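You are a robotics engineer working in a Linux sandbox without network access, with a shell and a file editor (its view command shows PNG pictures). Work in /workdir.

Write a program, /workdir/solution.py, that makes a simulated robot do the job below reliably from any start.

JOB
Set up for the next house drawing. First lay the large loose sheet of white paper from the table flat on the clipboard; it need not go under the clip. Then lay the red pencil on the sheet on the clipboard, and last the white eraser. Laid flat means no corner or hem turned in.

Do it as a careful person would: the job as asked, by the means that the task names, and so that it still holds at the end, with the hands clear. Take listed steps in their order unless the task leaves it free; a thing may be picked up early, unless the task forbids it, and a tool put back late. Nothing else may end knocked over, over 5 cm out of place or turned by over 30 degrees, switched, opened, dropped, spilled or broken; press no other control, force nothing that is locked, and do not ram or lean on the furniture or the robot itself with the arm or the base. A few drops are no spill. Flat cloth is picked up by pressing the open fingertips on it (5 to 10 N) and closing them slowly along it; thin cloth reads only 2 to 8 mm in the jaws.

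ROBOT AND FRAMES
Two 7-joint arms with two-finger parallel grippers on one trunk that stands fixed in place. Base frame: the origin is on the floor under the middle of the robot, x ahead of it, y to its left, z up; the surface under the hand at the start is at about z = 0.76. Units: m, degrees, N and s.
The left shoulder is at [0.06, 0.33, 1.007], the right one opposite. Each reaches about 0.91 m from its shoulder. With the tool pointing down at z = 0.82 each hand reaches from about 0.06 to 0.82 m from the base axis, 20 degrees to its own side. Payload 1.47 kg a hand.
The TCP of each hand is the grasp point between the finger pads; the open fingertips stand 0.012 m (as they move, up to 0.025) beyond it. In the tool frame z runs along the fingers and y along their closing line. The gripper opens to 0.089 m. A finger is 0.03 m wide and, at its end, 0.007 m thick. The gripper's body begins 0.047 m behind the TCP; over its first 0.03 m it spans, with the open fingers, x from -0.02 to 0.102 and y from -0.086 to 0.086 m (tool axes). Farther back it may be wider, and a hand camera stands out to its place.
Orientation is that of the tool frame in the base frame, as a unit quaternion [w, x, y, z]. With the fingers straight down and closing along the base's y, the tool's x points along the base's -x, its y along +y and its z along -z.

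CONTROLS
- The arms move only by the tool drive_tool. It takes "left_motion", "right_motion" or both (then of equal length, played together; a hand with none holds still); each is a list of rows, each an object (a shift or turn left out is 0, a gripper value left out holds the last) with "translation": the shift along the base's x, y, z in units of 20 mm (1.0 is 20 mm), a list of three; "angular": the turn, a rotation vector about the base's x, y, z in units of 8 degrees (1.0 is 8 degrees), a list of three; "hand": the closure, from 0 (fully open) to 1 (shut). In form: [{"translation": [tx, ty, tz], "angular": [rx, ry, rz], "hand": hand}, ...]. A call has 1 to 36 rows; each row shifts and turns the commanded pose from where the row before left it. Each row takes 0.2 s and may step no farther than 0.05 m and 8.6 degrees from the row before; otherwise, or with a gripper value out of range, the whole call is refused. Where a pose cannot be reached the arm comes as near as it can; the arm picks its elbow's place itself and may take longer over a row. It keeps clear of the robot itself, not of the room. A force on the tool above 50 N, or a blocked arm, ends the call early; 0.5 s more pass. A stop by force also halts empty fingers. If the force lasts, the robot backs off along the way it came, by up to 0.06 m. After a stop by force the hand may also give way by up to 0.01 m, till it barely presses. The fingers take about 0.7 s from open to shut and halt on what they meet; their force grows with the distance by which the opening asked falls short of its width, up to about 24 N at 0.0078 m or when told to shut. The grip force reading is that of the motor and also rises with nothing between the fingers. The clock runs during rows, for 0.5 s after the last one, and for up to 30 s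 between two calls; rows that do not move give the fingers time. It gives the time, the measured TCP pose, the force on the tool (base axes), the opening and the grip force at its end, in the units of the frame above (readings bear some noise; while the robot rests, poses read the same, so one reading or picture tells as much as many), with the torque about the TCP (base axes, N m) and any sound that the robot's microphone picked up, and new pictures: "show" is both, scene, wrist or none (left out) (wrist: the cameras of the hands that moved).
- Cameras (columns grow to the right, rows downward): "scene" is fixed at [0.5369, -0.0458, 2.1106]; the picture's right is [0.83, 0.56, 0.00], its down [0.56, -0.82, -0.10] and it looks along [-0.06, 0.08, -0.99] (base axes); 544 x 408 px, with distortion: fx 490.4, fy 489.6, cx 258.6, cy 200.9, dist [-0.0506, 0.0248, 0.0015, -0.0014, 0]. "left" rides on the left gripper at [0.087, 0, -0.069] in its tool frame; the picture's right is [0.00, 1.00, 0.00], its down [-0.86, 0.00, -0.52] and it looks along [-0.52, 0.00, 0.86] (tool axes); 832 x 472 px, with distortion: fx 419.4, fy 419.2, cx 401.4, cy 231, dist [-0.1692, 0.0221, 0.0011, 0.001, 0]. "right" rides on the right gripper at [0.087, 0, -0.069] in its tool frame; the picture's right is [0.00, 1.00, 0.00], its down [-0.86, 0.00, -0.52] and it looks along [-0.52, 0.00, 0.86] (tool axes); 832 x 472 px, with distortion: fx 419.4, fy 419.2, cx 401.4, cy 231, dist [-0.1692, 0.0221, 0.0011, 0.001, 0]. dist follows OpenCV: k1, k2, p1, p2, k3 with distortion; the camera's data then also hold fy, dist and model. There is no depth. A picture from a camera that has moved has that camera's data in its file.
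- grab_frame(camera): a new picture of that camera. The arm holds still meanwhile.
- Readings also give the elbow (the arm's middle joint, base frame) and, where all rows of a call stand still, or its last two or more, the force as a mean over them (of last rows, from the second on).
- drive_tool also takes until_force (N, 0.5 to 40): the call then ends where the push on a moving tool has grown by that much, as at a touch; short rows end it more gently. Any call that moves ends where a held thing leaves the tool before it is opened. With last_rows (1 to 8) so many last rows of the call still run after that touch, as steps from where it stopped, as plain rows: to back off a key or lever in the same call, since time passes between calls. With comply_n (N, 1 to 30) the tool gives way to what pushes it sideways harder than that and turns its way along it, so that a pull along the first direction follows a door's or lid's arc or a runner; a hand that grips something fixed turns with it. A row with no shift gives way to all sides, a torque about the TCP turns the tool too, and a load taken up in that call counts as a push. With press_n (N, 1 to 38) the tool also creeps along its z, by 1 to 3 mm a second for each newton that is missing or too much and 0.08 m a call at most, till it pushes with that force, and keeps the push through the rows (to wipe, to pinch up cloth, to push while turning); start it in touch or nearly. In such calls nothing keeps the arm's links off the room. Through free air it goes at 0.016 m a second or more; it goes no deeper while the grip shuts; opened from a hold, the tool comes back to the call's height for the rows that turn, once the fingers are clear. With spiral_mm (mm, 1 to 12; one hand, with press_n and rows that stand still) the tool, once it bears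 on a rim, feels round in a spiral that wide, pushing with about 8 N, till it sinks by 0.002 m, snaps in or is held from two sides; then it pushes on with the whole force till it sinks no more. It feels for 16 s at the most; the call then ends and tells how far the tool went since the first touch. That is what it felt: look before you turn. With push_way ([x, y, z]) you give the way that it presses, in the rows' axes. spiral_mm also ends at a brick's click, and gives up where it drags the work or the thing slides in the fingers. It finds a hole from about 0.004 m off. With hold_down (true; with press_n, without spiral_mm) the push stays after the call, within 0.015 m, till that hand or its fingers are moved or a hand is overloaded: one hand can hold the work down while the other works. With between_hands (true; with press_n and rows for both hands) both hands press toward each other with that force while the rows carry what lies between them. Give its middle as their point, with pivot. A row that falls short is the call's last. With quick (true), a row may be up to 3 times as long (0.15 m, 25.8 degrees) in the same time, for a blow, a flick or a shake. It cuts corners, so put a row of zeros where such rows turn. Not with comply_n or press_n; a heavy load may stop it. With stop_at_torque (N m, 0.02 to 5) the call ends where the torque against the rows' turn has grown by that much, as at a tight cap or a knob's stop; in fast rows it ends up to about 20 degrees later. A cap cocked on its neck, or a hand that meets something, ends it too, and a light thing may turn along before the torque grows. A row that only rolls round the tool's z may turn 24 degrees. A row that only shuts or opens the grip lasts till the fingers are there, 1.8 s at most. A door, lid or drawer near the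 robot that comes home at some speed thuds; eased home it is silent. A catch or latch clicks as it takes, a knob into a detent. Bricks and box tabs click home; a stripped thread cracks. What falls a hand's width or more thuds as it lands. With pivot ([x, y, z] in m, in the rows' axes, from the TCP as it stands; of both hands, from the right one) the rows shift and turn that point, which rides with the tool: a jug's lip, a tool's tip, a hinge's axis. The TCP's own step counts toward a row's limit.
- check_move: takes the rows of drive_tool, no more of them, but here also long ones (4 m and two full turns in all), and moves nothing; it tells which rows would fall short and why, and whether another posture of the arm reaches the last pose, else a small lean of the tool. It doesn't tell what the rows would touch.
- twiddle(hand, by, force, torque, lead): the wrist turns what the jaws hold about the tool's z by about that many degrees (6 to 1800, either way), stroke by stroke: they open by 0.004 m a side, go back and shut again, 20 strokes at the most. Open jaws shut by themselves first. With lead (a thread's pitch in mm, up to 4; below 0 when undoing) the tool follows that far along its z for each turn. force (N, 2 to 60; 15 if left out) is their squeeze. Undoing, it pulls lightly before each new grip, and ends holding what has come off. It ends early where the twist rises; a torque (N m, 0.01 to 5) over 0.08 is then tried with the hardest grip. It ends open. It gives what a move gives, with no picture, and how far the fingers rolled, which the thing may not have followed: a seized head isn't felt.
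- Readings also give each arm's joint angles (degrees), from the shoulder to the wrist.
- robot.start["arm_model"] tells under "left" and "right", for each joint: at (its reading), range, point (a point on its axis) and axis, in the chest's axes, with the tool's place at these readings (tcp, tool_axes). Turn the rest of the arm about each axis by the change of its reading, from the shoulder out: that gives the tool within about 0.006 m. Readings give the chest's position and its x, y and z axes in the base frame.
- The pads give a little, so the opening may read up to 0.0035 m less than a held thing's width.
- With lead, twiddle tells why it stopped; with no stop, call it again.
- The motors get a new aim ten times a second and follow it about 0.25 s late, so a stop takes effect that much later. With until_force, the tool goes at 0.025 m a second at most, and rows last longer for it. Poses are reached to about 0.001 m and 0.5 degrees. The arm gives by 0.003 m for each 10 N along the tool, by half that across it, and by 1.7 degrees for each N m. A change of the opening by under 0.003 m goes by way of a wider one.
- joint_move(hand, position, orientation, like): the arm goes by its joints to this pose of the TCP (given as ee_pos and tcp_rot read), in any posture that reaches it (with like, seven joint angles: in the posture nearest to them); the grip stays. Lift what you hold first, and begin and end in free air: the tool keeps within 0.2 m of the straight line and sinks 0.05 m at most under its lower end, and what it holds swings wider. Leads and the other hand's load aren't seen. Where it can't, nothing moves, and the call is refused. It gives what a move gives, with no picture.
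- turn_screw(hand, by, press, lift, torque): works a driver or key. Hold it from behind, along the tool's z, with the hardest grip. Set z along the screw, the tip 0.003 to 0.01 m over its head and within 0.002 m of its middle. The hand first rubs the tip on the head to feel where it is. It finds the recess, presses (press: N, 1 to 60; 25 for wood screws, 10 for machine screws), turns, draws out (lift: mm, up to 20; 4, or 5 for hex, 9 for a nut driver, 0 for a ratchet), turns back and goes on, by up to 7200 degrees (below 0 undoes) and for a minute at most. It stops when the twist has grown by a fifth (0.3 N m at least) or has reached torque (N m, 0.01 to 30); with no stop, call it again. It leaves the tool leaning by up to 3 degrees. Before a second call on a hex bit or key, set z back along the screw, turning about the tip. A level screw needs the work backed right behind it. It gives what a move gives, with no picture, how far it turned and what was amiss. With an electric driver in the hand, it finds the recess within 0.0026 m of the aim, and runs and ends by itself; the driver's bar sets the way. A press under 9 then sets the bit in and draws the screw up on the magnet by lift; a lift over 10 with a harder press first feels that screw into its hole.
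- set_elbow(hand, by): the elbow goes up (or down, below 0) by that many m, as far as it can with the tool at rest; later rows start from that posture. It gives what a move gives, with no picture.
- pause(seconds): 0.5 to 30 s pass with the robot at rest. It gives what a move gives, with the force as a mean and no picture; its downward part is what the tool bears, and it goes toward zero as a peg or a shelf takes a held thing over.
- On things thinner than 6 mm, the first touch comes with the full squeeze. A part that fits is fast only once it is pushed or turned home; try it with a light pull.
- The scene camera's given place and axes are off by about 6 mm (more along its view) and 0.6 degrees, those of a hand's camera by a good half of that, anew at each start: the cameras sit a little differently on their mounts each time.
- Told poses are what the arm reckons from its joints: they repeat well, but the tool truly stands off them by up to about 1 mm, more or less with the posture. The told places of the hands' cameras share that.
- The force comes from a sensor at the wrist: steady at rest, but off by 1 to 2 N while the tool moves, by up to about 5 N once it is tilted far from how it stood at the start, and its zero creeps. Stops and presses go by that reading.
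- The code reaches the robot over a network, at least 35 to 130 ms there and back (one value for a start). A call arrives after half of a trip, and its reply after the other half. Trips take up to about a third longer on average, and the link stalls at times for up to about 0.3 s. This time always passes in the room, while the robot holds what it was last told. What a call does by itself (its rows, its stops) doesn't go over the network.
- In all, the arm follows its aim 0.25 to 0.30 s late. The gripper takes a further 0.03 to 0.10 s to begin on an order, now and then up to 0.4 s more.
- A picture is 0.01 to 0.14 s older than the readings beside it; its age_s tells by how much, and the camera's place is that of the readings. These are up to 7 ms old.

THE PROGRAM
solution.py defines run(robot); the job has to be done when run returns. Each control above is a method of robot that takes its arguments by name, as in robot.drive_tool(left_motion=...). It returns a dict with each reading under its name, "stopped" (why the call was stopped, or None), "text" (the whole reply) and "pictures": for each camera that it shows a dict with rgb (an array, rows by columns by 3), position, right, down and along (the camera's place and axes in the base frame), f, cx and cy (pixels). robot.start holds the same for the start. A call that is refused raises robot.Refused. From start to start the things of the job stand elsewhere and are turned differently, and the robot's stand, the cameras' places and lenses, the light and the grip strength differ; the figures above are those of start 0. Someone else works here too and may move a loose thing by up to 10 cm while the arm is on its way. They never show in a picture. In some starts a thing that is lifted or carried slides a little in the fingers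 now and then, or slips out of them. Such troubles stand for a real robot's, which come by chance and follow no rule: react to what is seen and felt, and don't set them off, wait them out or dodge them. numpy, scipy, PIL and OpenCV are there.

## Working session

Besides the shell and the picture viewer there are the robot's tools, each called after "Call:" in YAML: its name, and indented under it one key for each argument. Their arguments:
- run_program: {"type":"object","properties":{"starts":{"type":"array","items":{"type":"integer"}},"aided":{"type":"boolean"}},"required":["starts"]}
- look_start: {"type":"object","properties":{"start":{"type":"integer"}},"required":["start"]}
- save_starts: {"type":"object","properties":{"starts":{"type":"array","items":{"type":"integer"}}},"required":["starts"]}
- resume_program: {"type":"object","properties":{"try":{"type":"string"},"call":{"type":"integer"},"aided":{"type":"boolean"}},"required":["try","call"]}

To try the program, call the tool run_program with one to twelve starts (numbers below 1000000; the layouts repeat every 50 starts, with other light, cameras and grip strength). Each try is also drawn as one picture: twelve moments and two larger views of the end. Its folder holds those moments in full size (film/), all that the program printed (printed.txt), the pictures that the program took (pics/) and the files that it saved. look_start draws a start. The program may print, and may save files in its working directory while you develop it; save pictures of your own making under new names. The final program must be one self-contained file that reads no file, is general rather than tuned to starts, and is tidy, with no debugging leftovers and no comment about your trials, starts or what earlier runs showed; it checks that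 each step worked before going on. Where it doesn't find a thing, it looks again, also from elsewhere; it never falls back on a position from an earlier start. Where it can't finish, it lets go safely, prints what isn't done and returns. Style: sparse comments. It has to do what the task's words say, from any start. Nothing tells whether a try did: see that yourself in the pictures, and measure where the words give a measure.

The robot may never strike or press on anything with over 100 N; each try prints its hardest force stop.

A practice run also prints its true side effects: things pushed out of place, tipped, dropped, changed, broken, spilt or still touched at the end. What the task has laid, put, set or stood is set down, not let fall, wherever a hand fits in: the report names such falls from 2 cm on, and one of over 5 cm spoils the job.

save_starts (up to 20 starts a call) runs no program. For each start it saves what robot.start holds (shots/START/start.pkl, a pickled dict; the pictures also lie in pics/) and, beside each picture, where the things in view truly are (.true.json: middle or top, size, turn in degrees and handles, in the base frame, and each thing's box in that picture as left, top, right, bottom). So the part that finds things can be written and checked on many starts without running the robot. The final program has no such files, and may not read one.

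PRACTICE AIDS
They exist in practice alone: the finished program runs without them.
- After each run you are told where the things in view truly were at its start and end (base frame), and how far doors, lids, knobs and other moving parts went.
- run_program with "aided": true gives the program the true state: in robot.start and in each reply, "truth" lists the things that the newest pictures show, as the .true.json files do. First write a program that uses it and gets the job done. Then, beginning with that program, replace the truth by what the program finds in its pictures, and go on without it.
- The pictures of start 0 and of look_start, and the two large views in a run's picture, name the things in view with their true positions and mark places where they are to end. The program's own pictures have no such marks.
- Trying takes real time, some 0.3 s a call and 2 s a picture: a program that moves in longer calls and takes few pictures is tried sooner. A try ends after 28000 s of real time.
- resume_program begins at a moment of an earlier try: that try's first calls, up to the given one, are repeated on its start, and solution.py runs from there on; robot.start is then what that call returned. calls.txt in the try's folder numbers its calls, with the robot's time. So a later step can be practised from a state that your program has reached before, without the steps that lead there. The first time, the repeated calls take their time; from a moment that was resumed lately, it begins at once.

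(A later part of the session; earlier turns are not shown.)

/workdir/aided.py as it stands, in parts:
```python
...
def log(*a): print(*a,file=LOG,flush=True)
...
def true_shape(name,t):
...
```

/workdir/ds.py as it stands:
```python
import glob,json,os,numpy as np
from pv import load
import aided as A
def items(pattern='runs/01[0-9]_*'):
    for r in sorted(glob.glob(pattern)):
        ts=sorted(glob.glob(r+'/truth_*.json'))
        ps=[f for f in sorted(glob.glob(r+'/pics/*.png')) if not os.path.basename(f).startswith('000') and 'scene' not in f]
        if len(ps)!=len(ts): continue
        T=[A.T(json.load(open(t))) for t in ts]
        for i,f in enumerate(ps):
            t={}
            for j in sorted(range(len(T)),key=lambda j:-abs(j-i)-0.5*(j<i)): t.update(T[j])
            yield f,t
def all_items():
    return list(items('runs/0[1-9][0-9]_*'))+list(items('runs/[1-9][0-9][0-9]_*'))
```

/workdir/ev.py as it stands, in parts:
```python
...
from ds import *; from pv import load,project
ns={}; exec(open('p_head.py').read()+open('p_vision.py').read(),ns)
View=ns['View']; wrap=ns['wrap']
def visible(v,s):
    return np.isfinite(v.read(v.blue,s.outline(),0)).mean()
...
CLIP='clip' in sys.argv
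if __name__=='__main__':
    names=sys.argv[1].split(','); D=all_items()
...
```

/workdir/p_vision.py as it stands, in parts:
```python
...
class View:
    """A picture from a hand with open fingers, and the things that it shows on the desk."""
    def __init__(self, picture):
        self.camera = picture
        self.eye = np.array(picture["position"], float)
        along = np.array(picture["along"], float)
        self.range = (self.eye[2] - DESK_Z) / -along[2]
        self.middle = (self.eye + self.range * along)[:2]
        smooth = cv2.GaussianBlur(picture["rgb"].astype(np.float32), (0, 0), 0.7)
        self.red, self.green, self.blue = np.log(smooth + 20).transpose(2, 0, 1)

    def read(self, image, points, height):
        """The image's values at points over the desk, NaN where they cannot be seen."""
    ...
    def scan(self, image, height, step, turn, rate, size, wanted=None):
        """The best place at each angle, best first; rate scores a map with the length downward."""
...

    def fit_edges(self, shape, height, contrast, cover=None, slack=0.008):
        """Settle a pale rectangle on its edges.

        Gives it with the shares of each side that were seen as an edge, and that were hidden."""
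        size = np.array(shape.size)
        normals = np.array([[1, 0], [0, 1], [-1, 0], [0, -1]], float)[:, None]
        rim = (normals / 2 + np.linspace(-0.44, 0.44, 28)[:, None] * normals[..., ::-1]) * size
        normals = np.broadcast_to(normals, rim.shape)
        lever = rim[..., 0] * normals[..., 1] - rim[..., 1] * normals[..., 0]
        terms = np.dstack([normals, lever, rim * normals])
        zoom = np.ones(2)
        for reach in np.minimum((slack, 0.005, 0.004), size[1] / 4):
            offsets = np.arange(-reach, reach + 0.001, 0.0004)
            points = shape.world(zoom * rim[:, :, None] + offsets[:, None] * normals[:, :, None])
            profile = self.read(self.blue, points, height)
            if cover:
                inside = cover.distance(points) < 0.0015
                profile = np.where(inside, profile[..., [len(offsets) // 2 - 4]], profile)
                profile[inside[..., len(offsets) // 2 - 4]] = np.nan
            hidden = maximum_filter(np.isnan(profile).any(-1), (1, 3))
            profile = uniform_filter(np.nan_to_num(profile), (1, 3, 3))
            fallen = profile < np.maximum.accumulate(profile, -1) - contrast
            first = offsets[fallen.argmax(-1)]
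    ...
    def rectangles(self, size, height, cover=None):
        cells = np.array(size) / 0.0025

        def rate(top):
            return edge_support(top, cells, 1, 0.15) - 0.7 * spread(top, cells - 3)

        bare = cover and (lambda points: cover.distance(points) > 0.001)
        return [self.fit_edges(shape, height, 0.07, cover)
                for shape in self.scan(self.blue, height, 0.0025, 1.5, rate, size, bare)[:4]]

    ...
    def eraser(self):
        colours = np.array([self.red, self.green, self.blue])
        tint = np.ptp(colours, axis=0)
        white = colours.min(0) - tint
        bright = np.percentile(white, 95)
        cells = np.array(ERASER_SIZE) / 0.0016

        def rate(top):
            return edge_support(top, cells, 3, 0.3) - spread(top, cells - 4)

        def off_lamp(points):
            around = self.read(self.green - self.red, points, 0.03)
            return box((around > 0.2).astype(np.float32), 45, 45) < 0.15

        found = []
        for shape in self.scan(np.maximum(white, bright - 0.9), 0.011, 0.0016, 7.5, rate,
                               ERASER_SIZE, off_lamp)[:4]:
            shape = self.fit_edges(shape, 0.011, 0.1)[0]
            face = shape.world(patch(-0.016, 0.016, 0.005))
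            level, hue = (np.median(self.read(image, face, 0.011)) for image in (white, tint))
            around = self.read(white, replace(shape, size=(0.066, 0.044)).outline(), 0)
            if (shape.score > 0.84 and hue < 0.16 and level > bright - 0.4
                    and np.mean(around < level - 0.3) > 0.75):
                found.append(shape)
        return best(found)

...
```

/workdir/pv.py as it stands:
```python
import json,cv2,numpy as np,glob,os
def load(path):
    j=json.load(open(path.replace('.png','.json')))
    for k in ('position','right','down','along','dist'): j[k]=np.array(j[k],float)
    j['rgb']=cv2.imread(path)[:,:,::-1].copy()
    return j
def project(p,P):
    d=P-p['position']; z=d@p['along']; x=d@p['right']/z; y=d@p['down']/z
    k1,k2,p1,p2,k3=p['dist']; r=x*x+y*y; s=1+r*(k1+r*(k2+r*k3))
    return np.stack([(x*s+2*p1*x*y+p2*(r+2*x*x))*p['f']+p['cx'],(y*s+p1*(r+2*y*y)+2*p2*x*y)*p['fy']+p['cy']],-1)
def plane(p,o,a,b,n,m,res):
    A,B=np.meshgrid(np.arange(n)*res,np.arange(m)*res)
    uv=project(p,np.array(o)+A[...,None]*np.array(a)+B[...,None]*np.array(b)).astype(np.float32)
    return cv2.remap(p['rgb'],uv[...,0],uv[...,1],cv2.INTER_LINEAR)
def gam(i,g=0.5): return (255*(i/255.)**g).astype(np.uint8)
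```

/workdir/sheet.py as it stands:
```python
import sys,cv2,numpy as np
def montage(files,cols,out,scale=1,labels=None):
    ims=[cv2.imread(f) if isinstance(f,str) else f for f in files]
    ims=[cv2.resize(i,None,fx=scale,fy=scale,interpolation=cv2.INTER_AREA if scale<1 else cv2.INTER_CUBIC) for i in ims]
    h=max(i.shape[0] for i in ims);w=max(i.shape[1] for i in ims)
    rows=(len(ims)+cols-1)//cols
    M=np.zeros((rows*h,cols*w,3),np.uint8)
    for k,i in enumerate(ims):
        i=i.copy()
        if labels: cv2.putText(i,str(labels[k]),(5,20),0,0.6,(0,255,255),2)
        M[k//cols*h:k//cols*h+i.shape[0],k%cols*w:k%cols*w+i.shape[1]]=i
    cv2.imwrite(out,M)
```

```bash
cd /workdir; python3 - <<'E'
import glob,cv2,numpy as np
from sheet import montage
from pv import *
fs=sorted(glob.glob('runs/019_start4/pics/*left.png'))[-5:]
ims=[]
for f in fs:
    p=load(f); im=gam(p['rgb'],0.7)[:,:,::-1].copy()
    for h in (0,0.01,0.02):
        for x in np.arange(0.38,0.6,0.02):
            q=project(p,np.array([[x,-0.238,0.76+h]]))[0]; cv2.circle(im,tuple(q.round().astype(int).tolist()),2,(0,0,255),-1)
    ims.append(im)
montage(ims,2,'v/a.png',0.8,[f[-12:] for f in fs])
E
```

```text
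(no output)
```

View /workdir/v/a.png

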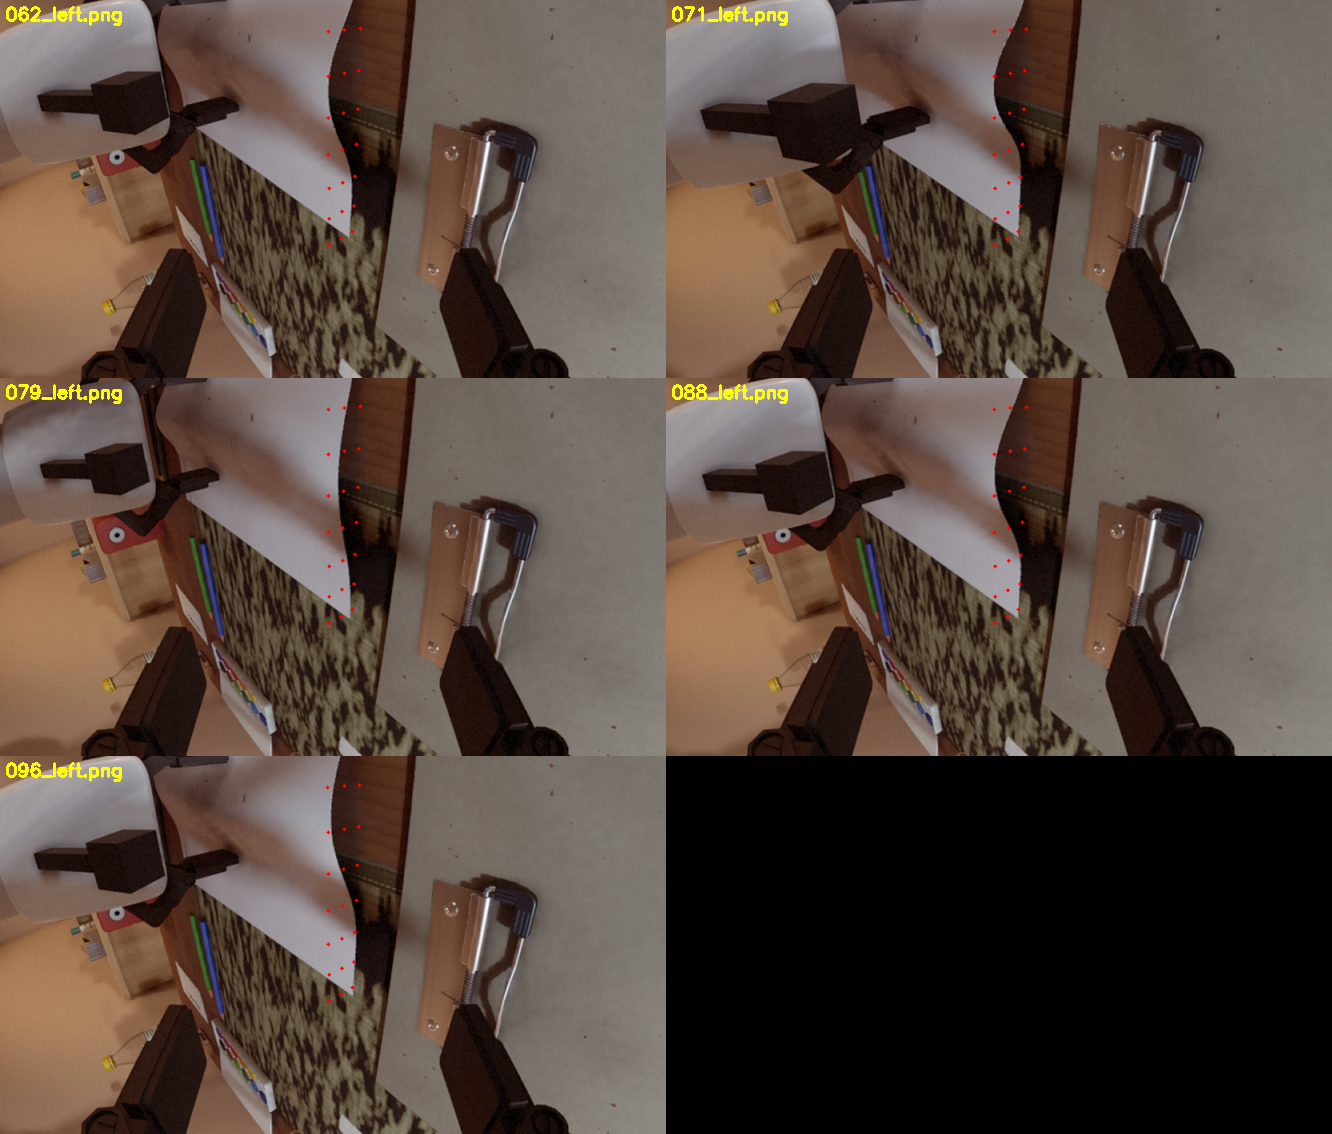

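```bash
cd /workdir; python3 - <<'E'
from ds import *
D=all_items(); print(len(D))
import collections
print(collections.Counter(f.split('/')[1] for f,t in D))
E
nproc
cp p_vision.py v/p_vision_a.py
python3 - <<'E'
s=open('p_vision.py').read()
s=s.replace("""        self.red, self.green, self.blue = np.log(smooth + 20).transpose(2, 0, 1)
""","""        self.red, self.green, self.blue = np.log(smooth + 20).transpose(2, 0, 1)
        self.pale = self.blue + K * np.minimum(self.green - self.red, 0)
""")
s=s.replace("profile = self.read(self.blue, points, height)","profile = self.read(self.pale, points, height)")
s=s.replace("self.scan(self.blue, height, 0.0025","self.scan(self.pale, height, 0.0025")
open('p_vision.py','w').write(s)
s=open('ev.py').read()
s=s.replace("ns={};","import os\nns={'K':float(os.environ.get('K',1))};")
open('ev.py','w').write(s)
E
for k in 0.7 1.5; do K=$k python3 ev.py sheet,clipboard clip @015_; done
```

```text
324
Counter({'015_start4': 43, '015_start24': 26, '015_start9': 26, '012_start2': 21, '012_start4': 21, '013_start25': 21, '013_start4': 21, '013_start9': 21, '012_start6': 20, '012_start3': 18, '010_start1': 17, '012_start0': 16, '012_start7': 15, '013_start12': 15, '013_start2': 13, '013_start24': 10})
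2
== sheet: ok 76 bad 0 miss 1 time 0.65
  rms [3.7 3.2] max [8.4 9.2] ang max 0.6 score pct [0.68 0.72 0.8  0.85] full-vis min 0.8
  MISS 015_start9/pics/038_left.png vis 0.90 0.45
== clipboard: ok 62 bad 6 miss 7 time 0.67
  rms [3.4 3.4] max [6.7 9.4] ang max 1.5 score pct [0.59 0.61 0.69 0.74] full-vis min 0.61
  BAD 015_start4/pics/072_left.png vis 0.94 score 0.58 [ 0.667 -0.384] (array([ 133., -349.]), np.float64(-89.6)) 0.47
  BAD 015_start4/pics/074_left.png vis 0.86 score 0.57 [ 0.667 -0.385] (array([ 133., -350.]), np.float64(-90.5)) 0.45
  BAD 015_start4/pics/077_left.png vis 0.94 score 0.61 [ 0.666 -0.386] (array([ 132., -351.]), np.float64(-90.2)) 0.47
  BAD 015_start4/pics/095_left.png vis 0.94 score 0.60 [ 0.667 -0.386] (array([ 133., -351.]), np.float64(-90.4)) 0.47
  BAD 015_start4/pics/106_left.png vis 0.94 score 0.63 [ 0.666 -0.386] (array([ 132., -351.]), np.float64(-90.5)) 0.47
  BAD 015_start4/pics/113_left.png vis 0.94 score 0.62 [ 0.677 -0.386] (array([ 143., -351.]), np.float64(-90.0)) 0.47
  MISS 015_start4/pics/004_right.png vis 0.89 0.48
  MISS 015_start4/pics/009_left.png vis 1.00 0.52
  MISS 015_start4/pics/082_left.png vis 0.86 0.45
  MISS 015_start4/pics/094_left.png vis 0.94 0.47
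  MISS 015_start4/pics/114_left.png vis 0.94 0.47
  MISS 015_start4/pics/152_left.png vis 0.94 0.47
  MISS 015_start9/pics/138_left.png vis 0.90 0.45
== sheet: ok 76 bad 0 miss 1 time 0.63
  rms [3.7 3.2] max [8.4 9.2] ang max 0.6 score pct [0.68 0.71 0.79 0.84] full-vis min 0.79
  MISS 015_start9/pics/038_left.png vis 0.90 0.45
== clipboard: ok 40 bad 16 miss 14 time 0.65
  rms [3.5 3.4] max [6.8 9.4] ang max 1.5 score pct [0.6  0.61 0.72 0.77] full-vis min 0.61
  BAD 015_start4/pics/072_left.png vis 0.94 score 0.58 [ 0.667 -0.384] (array([ 133., -349.]), np.float64(-89.7)) 0.47
  BAD 015_start4/pics/074_left.png vis 0.86 score 0.57 [ 0.667 -0.386] (array([ 133., -351.]), np.float64(-90.5)) 0.45
  BAD 015_start4/pics/077_left.png vis 0.94 score 0.59 [ 0.665 -0.386] (array([ 131., -351.]), np.float64(-90.1)) 0.47
  BAD 015_start4/pics/094_left.png vis 0.94 score 0.58 [ 0.677 -0.385] (array([ 143., -350.]), np.float64(-90.0)) 0.47
  BAD 015_start4/pics/095_left.png vis 0.94 score 0.61 [ 0.667 -0.386] (array([ 133., -351.]), np.float64(-90.2)) 0.47
  BAD 015_start4/pics/106_left.png vis 0.94 score 0.68 [ 0.665 -0.401] (array([ 131., -366.]), np.float64(-89.8)) 0.47
  BAD 015_start4/pics/113_left.png vis 0.94 score 0.70 [ 0.666 -0.391] (array([ 132., -356.]), np.float64(-90.1)) 0.47
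  BAD 015_start4/pics/198_left.png vis 0.94 score 0.73 [ 0.665 -0.401] (array([ 131., -366.]), np.float64(-89.9)) 0.47
  BAD 015_start4/pics/199_left.png vis 0.94 score 0.60 [ 0.666 -0.386] (array([ 132., -351.]), np.float64(-90.3)) 0.47
  BAD 015_start4/pics/200_left.png vis 0.94 score 0.62 [ 0.666 -0.386] (array([ 132., -351.]), np.float64(-90.2)) 0.47
  BAD 015_start4/pics/202_left.png vis 0.94 score 0.60 [ 0.666 -0.386] (array([ 132., -351.]), np.float64(-90.3)) 0.47
  BAD 015_start9/pics/138_left.png vis 0.90 score 0.59 [ 0.626 -0.294] (array([ 166., -346.]), np.float64(-16.1)) 0.45
  MISS 015_start24/pics/136_left.png vis 0.95 0.45
  MISS 015_start24/pics/137_left.png vis 0.95 0.45
  MISS 015_start24/pics/138_left.png vis 0.95 0.45
  MISS 015_start24/pics/139_left.png vis 0.95 0.45
  MISS 015_start24/pics/140_left.png vis 0.95 0.45
  MISS 015_start4/pics/004_right.png vis 0.89 0.48
  MISS 015_start4/pics/009_left.png vis 1.00 0.52
  MISS 015_start4/pics/014_left.png vis 0.94 0.47
  MISS 015_start4/pics/016_right.png vis 0.88 0.45
  MISS 015_start4/pics/034_left.png vis 0.88 0.45
  MISS 015_start4/pics/050_left.png vis 0.88 0.45
  MISS 015_start4/pics/082_left.png vis 0.86 0.45
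```

```bash
cd /workdir; cp v/p_vision_a.py p_vision.py; python3 - <<'E'
s=open('p_vision.py').read()
s=s.replace("def fit_edges(self, shape, height, contrast, cover=None, slack=0.008):","def fit_edges(self, image, shape, height, contrast, cover=None, slack=0.008):")
s=s.replace("profile = self.read(self.blue, points, height)","profile = self.read(image, points, height)")
s=s.replace("return [self.fit_edges(shape, height, 0.07, cover)","return [self.fit_edges(self.blue, shape, height, 0.07, cover)")
s=s.replace("self.fit_edges(shape, 0.011, 0.1)","self.fit_edges(self.blue, shape, 0.011, 0.1)")
open('p_vision.py','w').write(s)
E
cat > tr.py <<'E'
import sys,numpy as np,pickle
from multiprocessing import Pool
from ev import *
from dataclasses import replace
Shape=ns['Shape']
def job(a):
    f,t=a; v=View(load(f)); g=A.true_shape('clipboard',t); sh=A.true_shape('sheet',t)
    if not g or visible(v,g)<0.7 or v.range<0.33: return []
    g=Shape(g.centre,g.angle,g.size)
    cov=np.linalg.norm(sh.centre-g.centre)<0.1
    rng=np.random.default_rng(abs(hash(f))%1000); out=[]
    for K in (0,0.7,1.5):
        im=v.blue+K*np.minimum(v.green-v.red,0)
        for kind in ['near']*3+['far']*8:
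            d=rng.normal(0,0.003,2) if kind=='near' else ns['heading'](rng.uniform(0,360))*rng.choice([0.02,0.03,0.05,0.08])
            p=replace(g,centre=g.centre+d,angle=g.angle+rng.normal(0,0.7))
            b,seen,hid=v.fit_edges(im,p,0.003,0.07,v.sheet,slack=0.012)
            out.append((f,cov,K,kind,np.linalg.norm(b.centre-g.centre),b.score,seen,hid,np.linalg.norm(b.centre-p.centre)))
    return out
if __name__=='__main__':
    with Pool(2) as P: R=sum(P.map(job,all_items()),[])
    pickle.dump(R,open('v/tr.pkl','wb'))
E
time python3 tr.py; python3 - <<'E'
import pickle,numpy as np
R=pickle.load(open('/workdir/v/tr.pkl','rb'))
for cov in (0,1):
  for K in (0,0.7,1.5):
    r=[x for x in R if x[1]==cov and x[2]==K]
    m=lambda x:min(x[6][::2].max(),x[6][1::2].max())
    for th,sc in ((0.3,0.4),(0.5,0.4),(0.5,0.55),(0.3,0.55)):
        acc=lambda x:m(x)>th and x[5]>sc
        n=[x for x in r if x[3]=='near']; f=[x for x in r if x[3]=='far']
        print(cov,K,th,sc,'near',len(n),'acc %.2f'%np.mean([acc(x) for x in n]),'bad',sum(acc(x) and x[4]>0.011 for x in n),'far',len(f),'bad',sum(acc(x) and x[4]>0.011 for x in f))
E
```

```text
0 0 0.3 0.4 near 429 acc 0.91 bad 3 far 1144 bad 100
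0 0 0.5 0.4 near 429 acc 0.87 bad 3 far 1144 bad 21
0 0 0.5 0.55 near 429 acc 0.86 bad 3 far 1144 bad 20
0 0 0.3 0.55 near 429 acc 0.86 bad 3 far 1144 bad 47
0 0.7 0.3 0.4 near 429 acc 0.92 bad 3 far 1144 bad 104
0 0.7 0.5 0.4 near 429 acc 0.88 bad 3 far 1144 bad 17
0 0.7 0.5 0.55 near 429 acc 0.87 bad 3 far 1144 bad 15
0 0.7 0.3 0.55 near 429 acc 0.88 bad 3 far 1144 bad 41
0 1.5 0.3 0.4 near 429 acc 0.93 bad 4 far 1144 bad 96
0 1.5 0.5 0.4 near 429 acc 0.88 bad 4 far 1144 bad 13
0 1.5 0.5 0.55 near 429 acc 0.87 bad 4 far 1144 bad 12
0 1.5 0.3 0.55 near 429 acc 0.89 bad 4 far 1144 bad 37
1 0 0.3 0.4 near 372 acc 0.91 bad 0 far 992 bad 82
1 0 0.5 0.4 near 372 acc 0.89 bad 0 far 992 bad 7
1 0 0.5 0.55 near 372 acc 0.85 bad 0 far 992 bad 4
1 0 0.3 0.55 near 372 acc 0.87 bad 0 far 992 bad 30
1 0.7 0.3 0.4 near 372 acc 0.93 bad 0 far 992 bad 107
1 0.7 0.5 0.4 near 372 acc 0.91 bad 0 far 992 bad 17
1 0.7 0.5 0.55 near 372 acc 0.86 bad 0 far 992 bad 8
1 0.7 0.3 0.55 near 372 acc 0.88 bad 0 far 992 bad 41
1 1.5 0.3 0.4 near 372 acc 0.92 bad 0 far 992 bad 98
1 1.5 0.5 0.4 near 372 acc 0.88 bad 0 far 992 bad 7
1 1.5 0.5 0.55 near 372 acc 0.84 bad 0 far 992 bad 7
1 1.5 0.3 0.55 near 372 acc 0.86 bad 0 far 992 bad 42
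real	1m44.276s
user	3m23.852s
sys	0m1.842s
```

```bash
cd /workdir; python3 - <<'E'
import pickle,numpy as np
R=pickle.load(open('/workdir/v/tr.pkl','rb'))
done=set()
m=lambda x:min(x[6][::2].max(),x[6][1::2].max())
badf={x[0] for x in R if x[3]=='near' and x[2]==0 and (m(x)<0.5 or x[5]<0.55 or x[4]>0.011)}|{x[0] for x in R if '015_start4' in x[0] and x[0][-12:-9] in('072','077','108','152')}
for x in R:
    if x[3]=='near' and x[0] in badf and (x[0],x[2]) not in done and x[2]<1:
        done.add((x[0],x[2])); print(x[0][5:],int(x[1]),x[2],'err %.3f sc %.2f'%(x[4],x[5]),x[6].round(2),x[7].round(2))
E
```

```text
012_start0/pics/004_left.png 0 0 err 0.012 sc 0.27 [0.21 0.32 0.14 0.14] [0.   0.64 0.86 0.18]
012_start0/pics/004_left.png 0 0.7 err 0.011 sc 0.27 [0.21 0.36 0.11 0.11] [0.   0.64 0.89 0.21]
012_start0/pics/040_left.png 1 0 err 0.002 sc 0.00 [0. 0. 0. 0.] [1.   0.14 0.11 0.  ]
012_start0/pics/040_left.png 1 0.7 err 0.002 sc 0.00 [0. 0. 0. 0.] [1.   0.14 0.11 0.  ]
012_start0/pics/042_left.png 1 0 err 0.002 sc 0.00 [0. 0. 0. 0.] [1.   0.14 0.11 0.14]
012_start0/pics/042_left.png 1 0.7 err 0.002 sc 0.00 [0. 0. 0. 0.] [1.   0.14 0.11 0.  ]
012_start0/pics/045_left.png 1 0 err 0.005 sc 0.74 [0.   0.21 1.   1.  ] [1.   0.68 0.   0.  ]
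012_start0/pics/045_left.png 1 0.7 err 0.005 sc 0.74 [0.   0.21 1.   1.  ] [1.   0.68 0.   0.  ]
012_start0/pics/060_left.png 1 0 err 0.005 sc 0.00 [0. 0. 0. 0.] [1.   0.57 0.   0.5 ]
012_start0/pics/060_left.png 1 0.7 err 0.005 sc 0.00 [0. 0. 0. 0.] [1.   0.57 0.   0.5 ]
012_start0/pics/063_left.png 1 0 err 0.004 sc 0.00 [0. 0. 0. 0.] [1.   0.   0.   0.32]
012_start0/pics/063_left.png 1 0.7 err 0.004 sc 0.00 [0. 0. 0. 0.] [1.   0.   0.   0.29]
012_start0/pics/087_left.png 1 0 err 0.008 sc 0.00 [0. 0. 0. 0.] [0. 0. 1. 0.]
012_start0/pics/087_left.png 1 0.7 err 0.003 sc 0.79 [1.   0.68 0.   1.  ] [0. 0. 1. 0.]
012_start0/pics/112_left.png 1 0 err 0.006 sc 0.00 [0. 0. 0. 0.] [1.   0.21 0.25 0.  ]
012_start0/pics/112_left.png 1 0.7 err 0.005 sc 0.00 [0. 0. 0. 0.] [0.21 0.14 0.25 0.  ]
012_start2/pics/033_right.png 0 0 err 0.004 sc 0.53 [0.   0.36 0.25 1.  ] [1.   0.61 0.   0.  ]
012_start2/pics/033_right.png 0 0.7 err 0.004 sc 0.55 [0.   0.36 0.32 1.  ] [1.   0.61 0.   0.  ]
012_start2/pics/059_right.png 0 0 err 0.004 sc 0.53 [0.   0.32 0.29 1.  ] [1.   0.61 0.   0.  ]
012_start2/pics/059_right.png 0 0.7 err 0.004 sc 0.54 [0.   0.32 0.32 1.  ] [1.   0.61 0.   0.  ]
012_start2/pics/083_right.png 0 0 err 0.004 sc 0.55 [0.   0.36 0.32 1.  ] [1.   0.57 0.   0.  ]
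012_start2/pics/083_right.png 0 0.7 err 0.004 sc 0.55 [0.   0.36 0.32 1.  ] [1.   0.57 0.   0.  ]
012_start2/pics/107_right.png 0 0 err 0.003 sc 0.54 [0.   0.32 0.32 1.  ] [1.   0.61 0.   0.  ]
012_start2/pics/107_right.png 0 0.7 err 0.003 sc 0.55 [0.   0.36 0.32 1.  ] [1.   0.57 0.   0.  ]
012_start2/pics/129_right.png 0 0 err 0.003 sc 0.54 [0.   0.32 0.32 1.  ] [1.   0.61 0.   0.  ]
012_start2/pics/129_right.png 0 0.7 err 0.003 sc 0.54 [0.   0.32 0.32 1.  ] [1.   0.61 0.   0.  ]
012_start2/pics/151_right.png 0 0 err 0.003 sc 0.54 [0.04 0.32 0.29 1.  ] [0.96 0.61 0.   0.  ]
012_start2/pics/151_right.png 0 0.7 err 0.004 sc 0.55 [0.07 0.32 0.29 1.  ] [0.93 0.61 0.   0.  ]
012_start2/pics/173_right.png 0 0 err 0.004 sc 0.54 [0.   0.32 0.32 1.  ] [1.   0.61 0.   0.  ]
012_start2/pics/173_right.png 0 0.7 err 0.004 sc 0.53 [0.   0.36 0.29 1.  ] [0.89 0.57 0.   0.  ]
012_start2/pics/194_right.png 0 0 err 0.005 sc 0.55 [0.04 0.32 0.32 1.  ] [0.96 0.61 0.   0.  ]
012_start2/pics/194_right.png 0 0.7 err 0.005 sc 0.55 [0.04 0.32 0.32 1.  ] [0.96 0.61 0.   0.  ]
012_start3/pics/058_left.png 1 0 err 0.007 sc 0.66 [0.25 0.64 1.   0.  ] [0.75 0.25 0.   0.89]
012_start3/pics/058_left.png 1 0.7 err 0.005 sc 0.73 [0.18 0.36 0.93 1.  ] [0.82 0.25 0.   0.  ]
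012_start3/pics/079_left.png 1 0 err 0.007 sc 0.51 [0.21 0.43 0.64 0.  ] [0.71 0.46 0.36 0.89]
012_start3/pics/079_left.png 1 0.7 err 0.008 sc 0.46 [0.   0.43 0.64 0.  ] [1.   0.46 0.36 0.93]
012_start4/pics/034_right.png 0 0 err 0.002 sc 0.55 [0.18 1.   0.18 0.36] [0.   0.   0.82 0.64]
012_start4/pics/034_right.png 0 0.7 err 0.002 sc 0.56 [0.21 1.   0.18 0.36] [0.   0.   0.82 0.64]
012_start4/pics/059_right.png 0 0 err 0.002 sc 0.53 [0.11 1.   0.18 0.36] [0.   0.   0.82 0.64]
012_start4/pics/059_right.png 0 0.7 err 0.002 sc 0.56 [0.21 1.   0.18 0.36] [0.   0.   0.82 0.64]
012_start4/pics/083_right.png 0 0 err 0.002 sc 0.56 [0.21 1.   0.18 0.36] [0.   0.   0.82 0.64]
012_start4/pics/083_right.png 0 0.7 err 0.002 sc 0.56 [0.21 1.   0.18 0.36] [0.   0.   0.82 0.64]
012_start4/pics/106_right.png 0 0 err 0.002 sc 0.54 [0.18 1.   0.18 0.32] [0.   0.   0.82 0.68]
012_start4/pics/106_right.png 0 0.7 err 0.002 sc 0.53 [0.14 1.   0.18 0.32] [0.   0.   0.82 0.68]
012_start4/pics/129_right.png 0 0 err 0.003 sc 0.55 [0.18 1.   0.18 0.36] [0.   0.   0.82 0.64]
012_start4/pics/129_right.png 0 0.7 err 0.003 sc 0.54 [0.14 1.   0.18 0.36] [0.   0.   0.82 0.64]
012_start4/pics/151_right.png 0 0 err 0.002 sc 0.55 [0.18 1.   0.18 0.36] [0.   0.   0.82 0.64]
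012_start4/pics/151_right.png 0 0.7 err 0.002 sc 0.55 [0.18 1.   0.18 0.36] [0.   0.   0.82 0.64]
012_start4/pics/173_right.png 0 0 err 0.002 sc 0.55 [0.18 1.   0.18 0.36] [0.   0.   0.82 0.64]
012_start4/pics/173_right.png 0 0.7 err 0.002 sc 0.55 [0.18 1.   0.18 0.36] [0.   0.   0.82 0.64]
012_start4/pics/194_right.png 0 0 err 0.003 sc 0.56 [0.21 1.   0.18 0.36] [0.   0.   0.82 0.64]
012_start4/pics/194_right.png 0 0.7 err 0.002 sc 0.56 [0.21 1.   0.18 0.36] [0.   0.   0.82 0.64]
012_start6/pics/023_right.png 0 0 err 0.011 sc 0.77 [1.   0.82 0.   0.71] [0.   0.18 1.   0.  ]
012_start6/pics/023_right.png 0 0.7 err 0.004 sc 0.59 [1.   0.82 0.   0.11] [0.   0.18 1.   0.  ]
012_start6/pics/038_right.png 0 0 err 0.004 sc 0.53 [1.   0.61 0.   0.14] [0.   0.18 0.96 0.  ]
012_start6/pics/038_right.png 0 0.7 err 0.011 sc 0.62 [1.   0.61 0.   0.43] [0.   0.18 1.   0.  ]
012_start6/pics/092_left.png 1 0 err 0.004 sc 0.65 [0.   0.93 0.   0.89] [1. 0. 1. 0.]
012_start6/pics/092_left.png 1 0.7 err 0.004 sc 0.64 [0.   0.89 0.   0.89] [1. 0. 1. 0.]
012_start7/pics/051_left.png 1 0 err 0.002 sc 0.79 [0.18 0.75 1.   0.82] [0.71 0.   0.   0.18]
012_start7/pics/051_left.png 1 0.7 err 0.003 sc 0.76 [0.11 0.75 1.   0.82] [0.64 0.   0.   0.18]
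012_start7/pics/056_left.png 1 0 err 0.001 sc 0.00 [0. 0. 0. 0.] [0.75 0.   0.   0.57]
012_start7/pics/056_left.png 1 0.7 err 0.001 sc 0.00 [0. 0. 0. 0.] [0.75 0.   0.   0.57]
013_start12/pics/055_left.png 1 0 err 0.006 sc 0.74 [0.   0.79 0.32 1.  ] [1.   0.21 0.68 0.  ]
013_start12/pics/055_left.png 1 0.7 err 0.004 sc 0.80 [0.61 0.79 0.25 0.93] [0.39 0.21 0.68 0.  ]
013_start24/pics/002_right.png 0 0 err 0.006 sc 0.47 [1.   0.39 0.04 0.11] [0.   0.61 0.64 0.  ]
013_start24/pics/002_right.png 0 0.7 err 0.005 sc 0.69 [1.   0.39 0.04 0.79] [0.   0.61 0.71 0.  ]
013_start4/pics/009_right.png 0 0 err 0.002 sc 0.81 [1.   1.   0.18 0.36] [0.   0.   0.82 0.64]
013_start4/pics/009_right.png 0 0.7 err 0.002 sc 0.69 [0.86 1.   0.18 0.11] [0.   0.   0.82 0.64]
013_start9/pics/038_right.png 0 0 err 0.005 sc 0.53 [0.14 0.14 1.   0.54] [0.43 0.   0.   0.46]
013_start9/pics/038_right.png 0 0.7 err 0.009 sc 0.75 [0.11 0.93 1.   0.54] [0.5  0.   0.   0.46]
015_start24/pics/014_left.png 0 0 err 0.007 sc 0.81 [1.   0.25 0.82 0.82] [0.   0.75 0.   0.  ]
015_start24/pics/014_left.png 0 0.7 err 0.007 sc 0.80 [1.   0.25 0.82 0.79] [0.   0.75 0.   0.  ]
015_start4/pics/072_left.png 1 0 err 0.003 sc 0.54 [0.43 0.07 0.93 0.54] [0.14 0.21 0.07 0.14]
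015_start4/pics/072_left.png 1 0.7 err 0.003 sc 0.55 [0.39 0.07 0.93 0.57] [0.21 0.25 0.07 0.14]
015_start4/pics/074_left.png 1 0 err 0.002 sc 0.58 [0.5  0.07 0.61 0.82] [0.14 0.25 0.39 0.14]
015_start4/pics/074_left.png 1 0.7 err 0.002 sc 0.53 [0.5  0.07 0.61 0.61] [0.14 0.36 0.39 0.14]
015_start4/pics/077_left.png 1 0 err 0.002 sc 0.56 [0.5  0.07 0.93 0.54] [0.11 0.25 0.07 0.14]
015_start4/pics/077_left.png 1 0.7 err 0.002 sc 0.56 [0.5  0.07 0.93 0.54] [0.11 0.29 0.07 0.14]
015_start4/pics/082_left.png 1 0 err 0.002 sc 0.51 [0.25 0.07 0.57 0.86] [0.25 0.21 0.39 0.14]
015_start4/pics/082_left.png 1 0.7 err 0.002 sc 0.46 [0.25 0.07 0.61 0.61] [0.18 0.36 0.39 0.14]
015_start4/pics/084_right.png 1 0 err 0.001 sc 0.52 [0.   0.29 1.   0.25] [1.   0.   0.   0.75]
015_start4/pics/084_right.png 1 0.7 err 0.001 sc 0.49 [0.   0.32 1.   0.25] [0.57 0.   0.   0.75]
015_start4/pics/087_left.png 1 0 err 0.002 sc 0.53 [0.29 0.07 1.   0.21] [0.71 0.25 0.   0.79]
015_start4/pics/087_left.png 1 0.7 err 0.002 sc 0.56 [0.25 0.14 1.   0.21] [0.75 0.32 0.   0.79]
015_start4/pics/089_left.png 1 0 err 0.002 sc 0.58 [0.68 0.07 0.36 0.86] [0.   0.25 0.64 0.14]
015_start4/pics/089_left.png 1 0.7 err 0.002 sc 0.53 [0.54 0.07 0.36 0.82] [0.   0.29 0.64 0.14]
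015_start4/pics/094_left.png 1 0 err 0.002 sc 0.53 [0.32 0.07 0.93 0.57] [0.21 0.29 0.07 0.14]
015_start4/pics/094_left.png 1 0.7 err 0.002 sc 0.54 [0.43 0.11 0.93 0.54] [0.14 0.18 0.07 0.14]
015_start4/pics/095_left.png 1 0 err 0.002 sc 0.56 [0.43 0.07 1.   0.54] [0.14 0.29 0.   0.14]
015_start4/pics/095_left.png 1 0.7 err 0.002 sc 0.55 [0.43 0.07 1.   0.54] [0.14 0.25 0.   0.14]
015_start4/pics/111_left.png 1 0 err 0.002 sc 0.88 [0.79 1.   1.   0.21] [0.21 0.   0.   0.79]
015_start4/pics/111_left.png 1 0.7 err 0.002 sc 0.77 [0.25 1.   1.   0.21] [0.57 0.   0.   0.79]
015_start4/pics/113_left.png 1 0 err 0.002 sc 0.77 [0.5  1.   0.93 0.54] [0.   0.   0.07 0.14]
015_start4/pics/113_left.png 1 0.7 err 0.002 sc 0.77 [0.5  1.   0.93 0.54] [0.   0.   0.07 0.14]
015_start4/pics/114_left.png 1 0 err 0.002 sc 0.73 [0.25 1.   0.93 0.54] [0.29 0.   0.07 0.14]
015_start4/pics/114_left.png 1 0.7 err 0.002 sc 0.78 [0.5  1.   0.93 0.54] [0.11 0.   0.07 0.14]
015_start4/pics/152_left.png 1 0 err 0.002 sc 0.69 [0.21 1.   0.93 0.54] [0.   0.   0.07 0.14]
015_start4/pics/152_left.png 1 0.7 err 0.002 sc 0.69 [0.21 1.   0.93 0.54] [0.   0.   0.07 0.14]
015_start4/pics/198_left.png 1 0 err 0.003 sc 0.53 [0.54 0.   1.   0.54] [0.   0.   0.   0.14]
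015_start4/pics/198_left.png 1 0.7 err 0.002 sc 0.77 [0.   1.   1.   0.54] [1.   0.   0.   0.14]
015_start9/pics/046_right.png 0 0 err 0.012 sc 0.77 [0.11 0.96 1.   0.57] [0.5  0.   0.   0.43]
015_start9/pics/046_right.png 0 0.7 err 0.004 sc 0.49 [0.   0.14 1.   0.54] [0.5  0.   0.   0.46]
015_start9/pics/118_left.png 1 0 err 0.003 sc 0.00 [0. 0. 0. 0.] [0.61 0.   0.   0.61]
015_start9/pics/118_left.png 1 0.7 err 0.003 sc 0.00 [0. 0. 0. 0.] [0.61 0.   0.   0.61]
```

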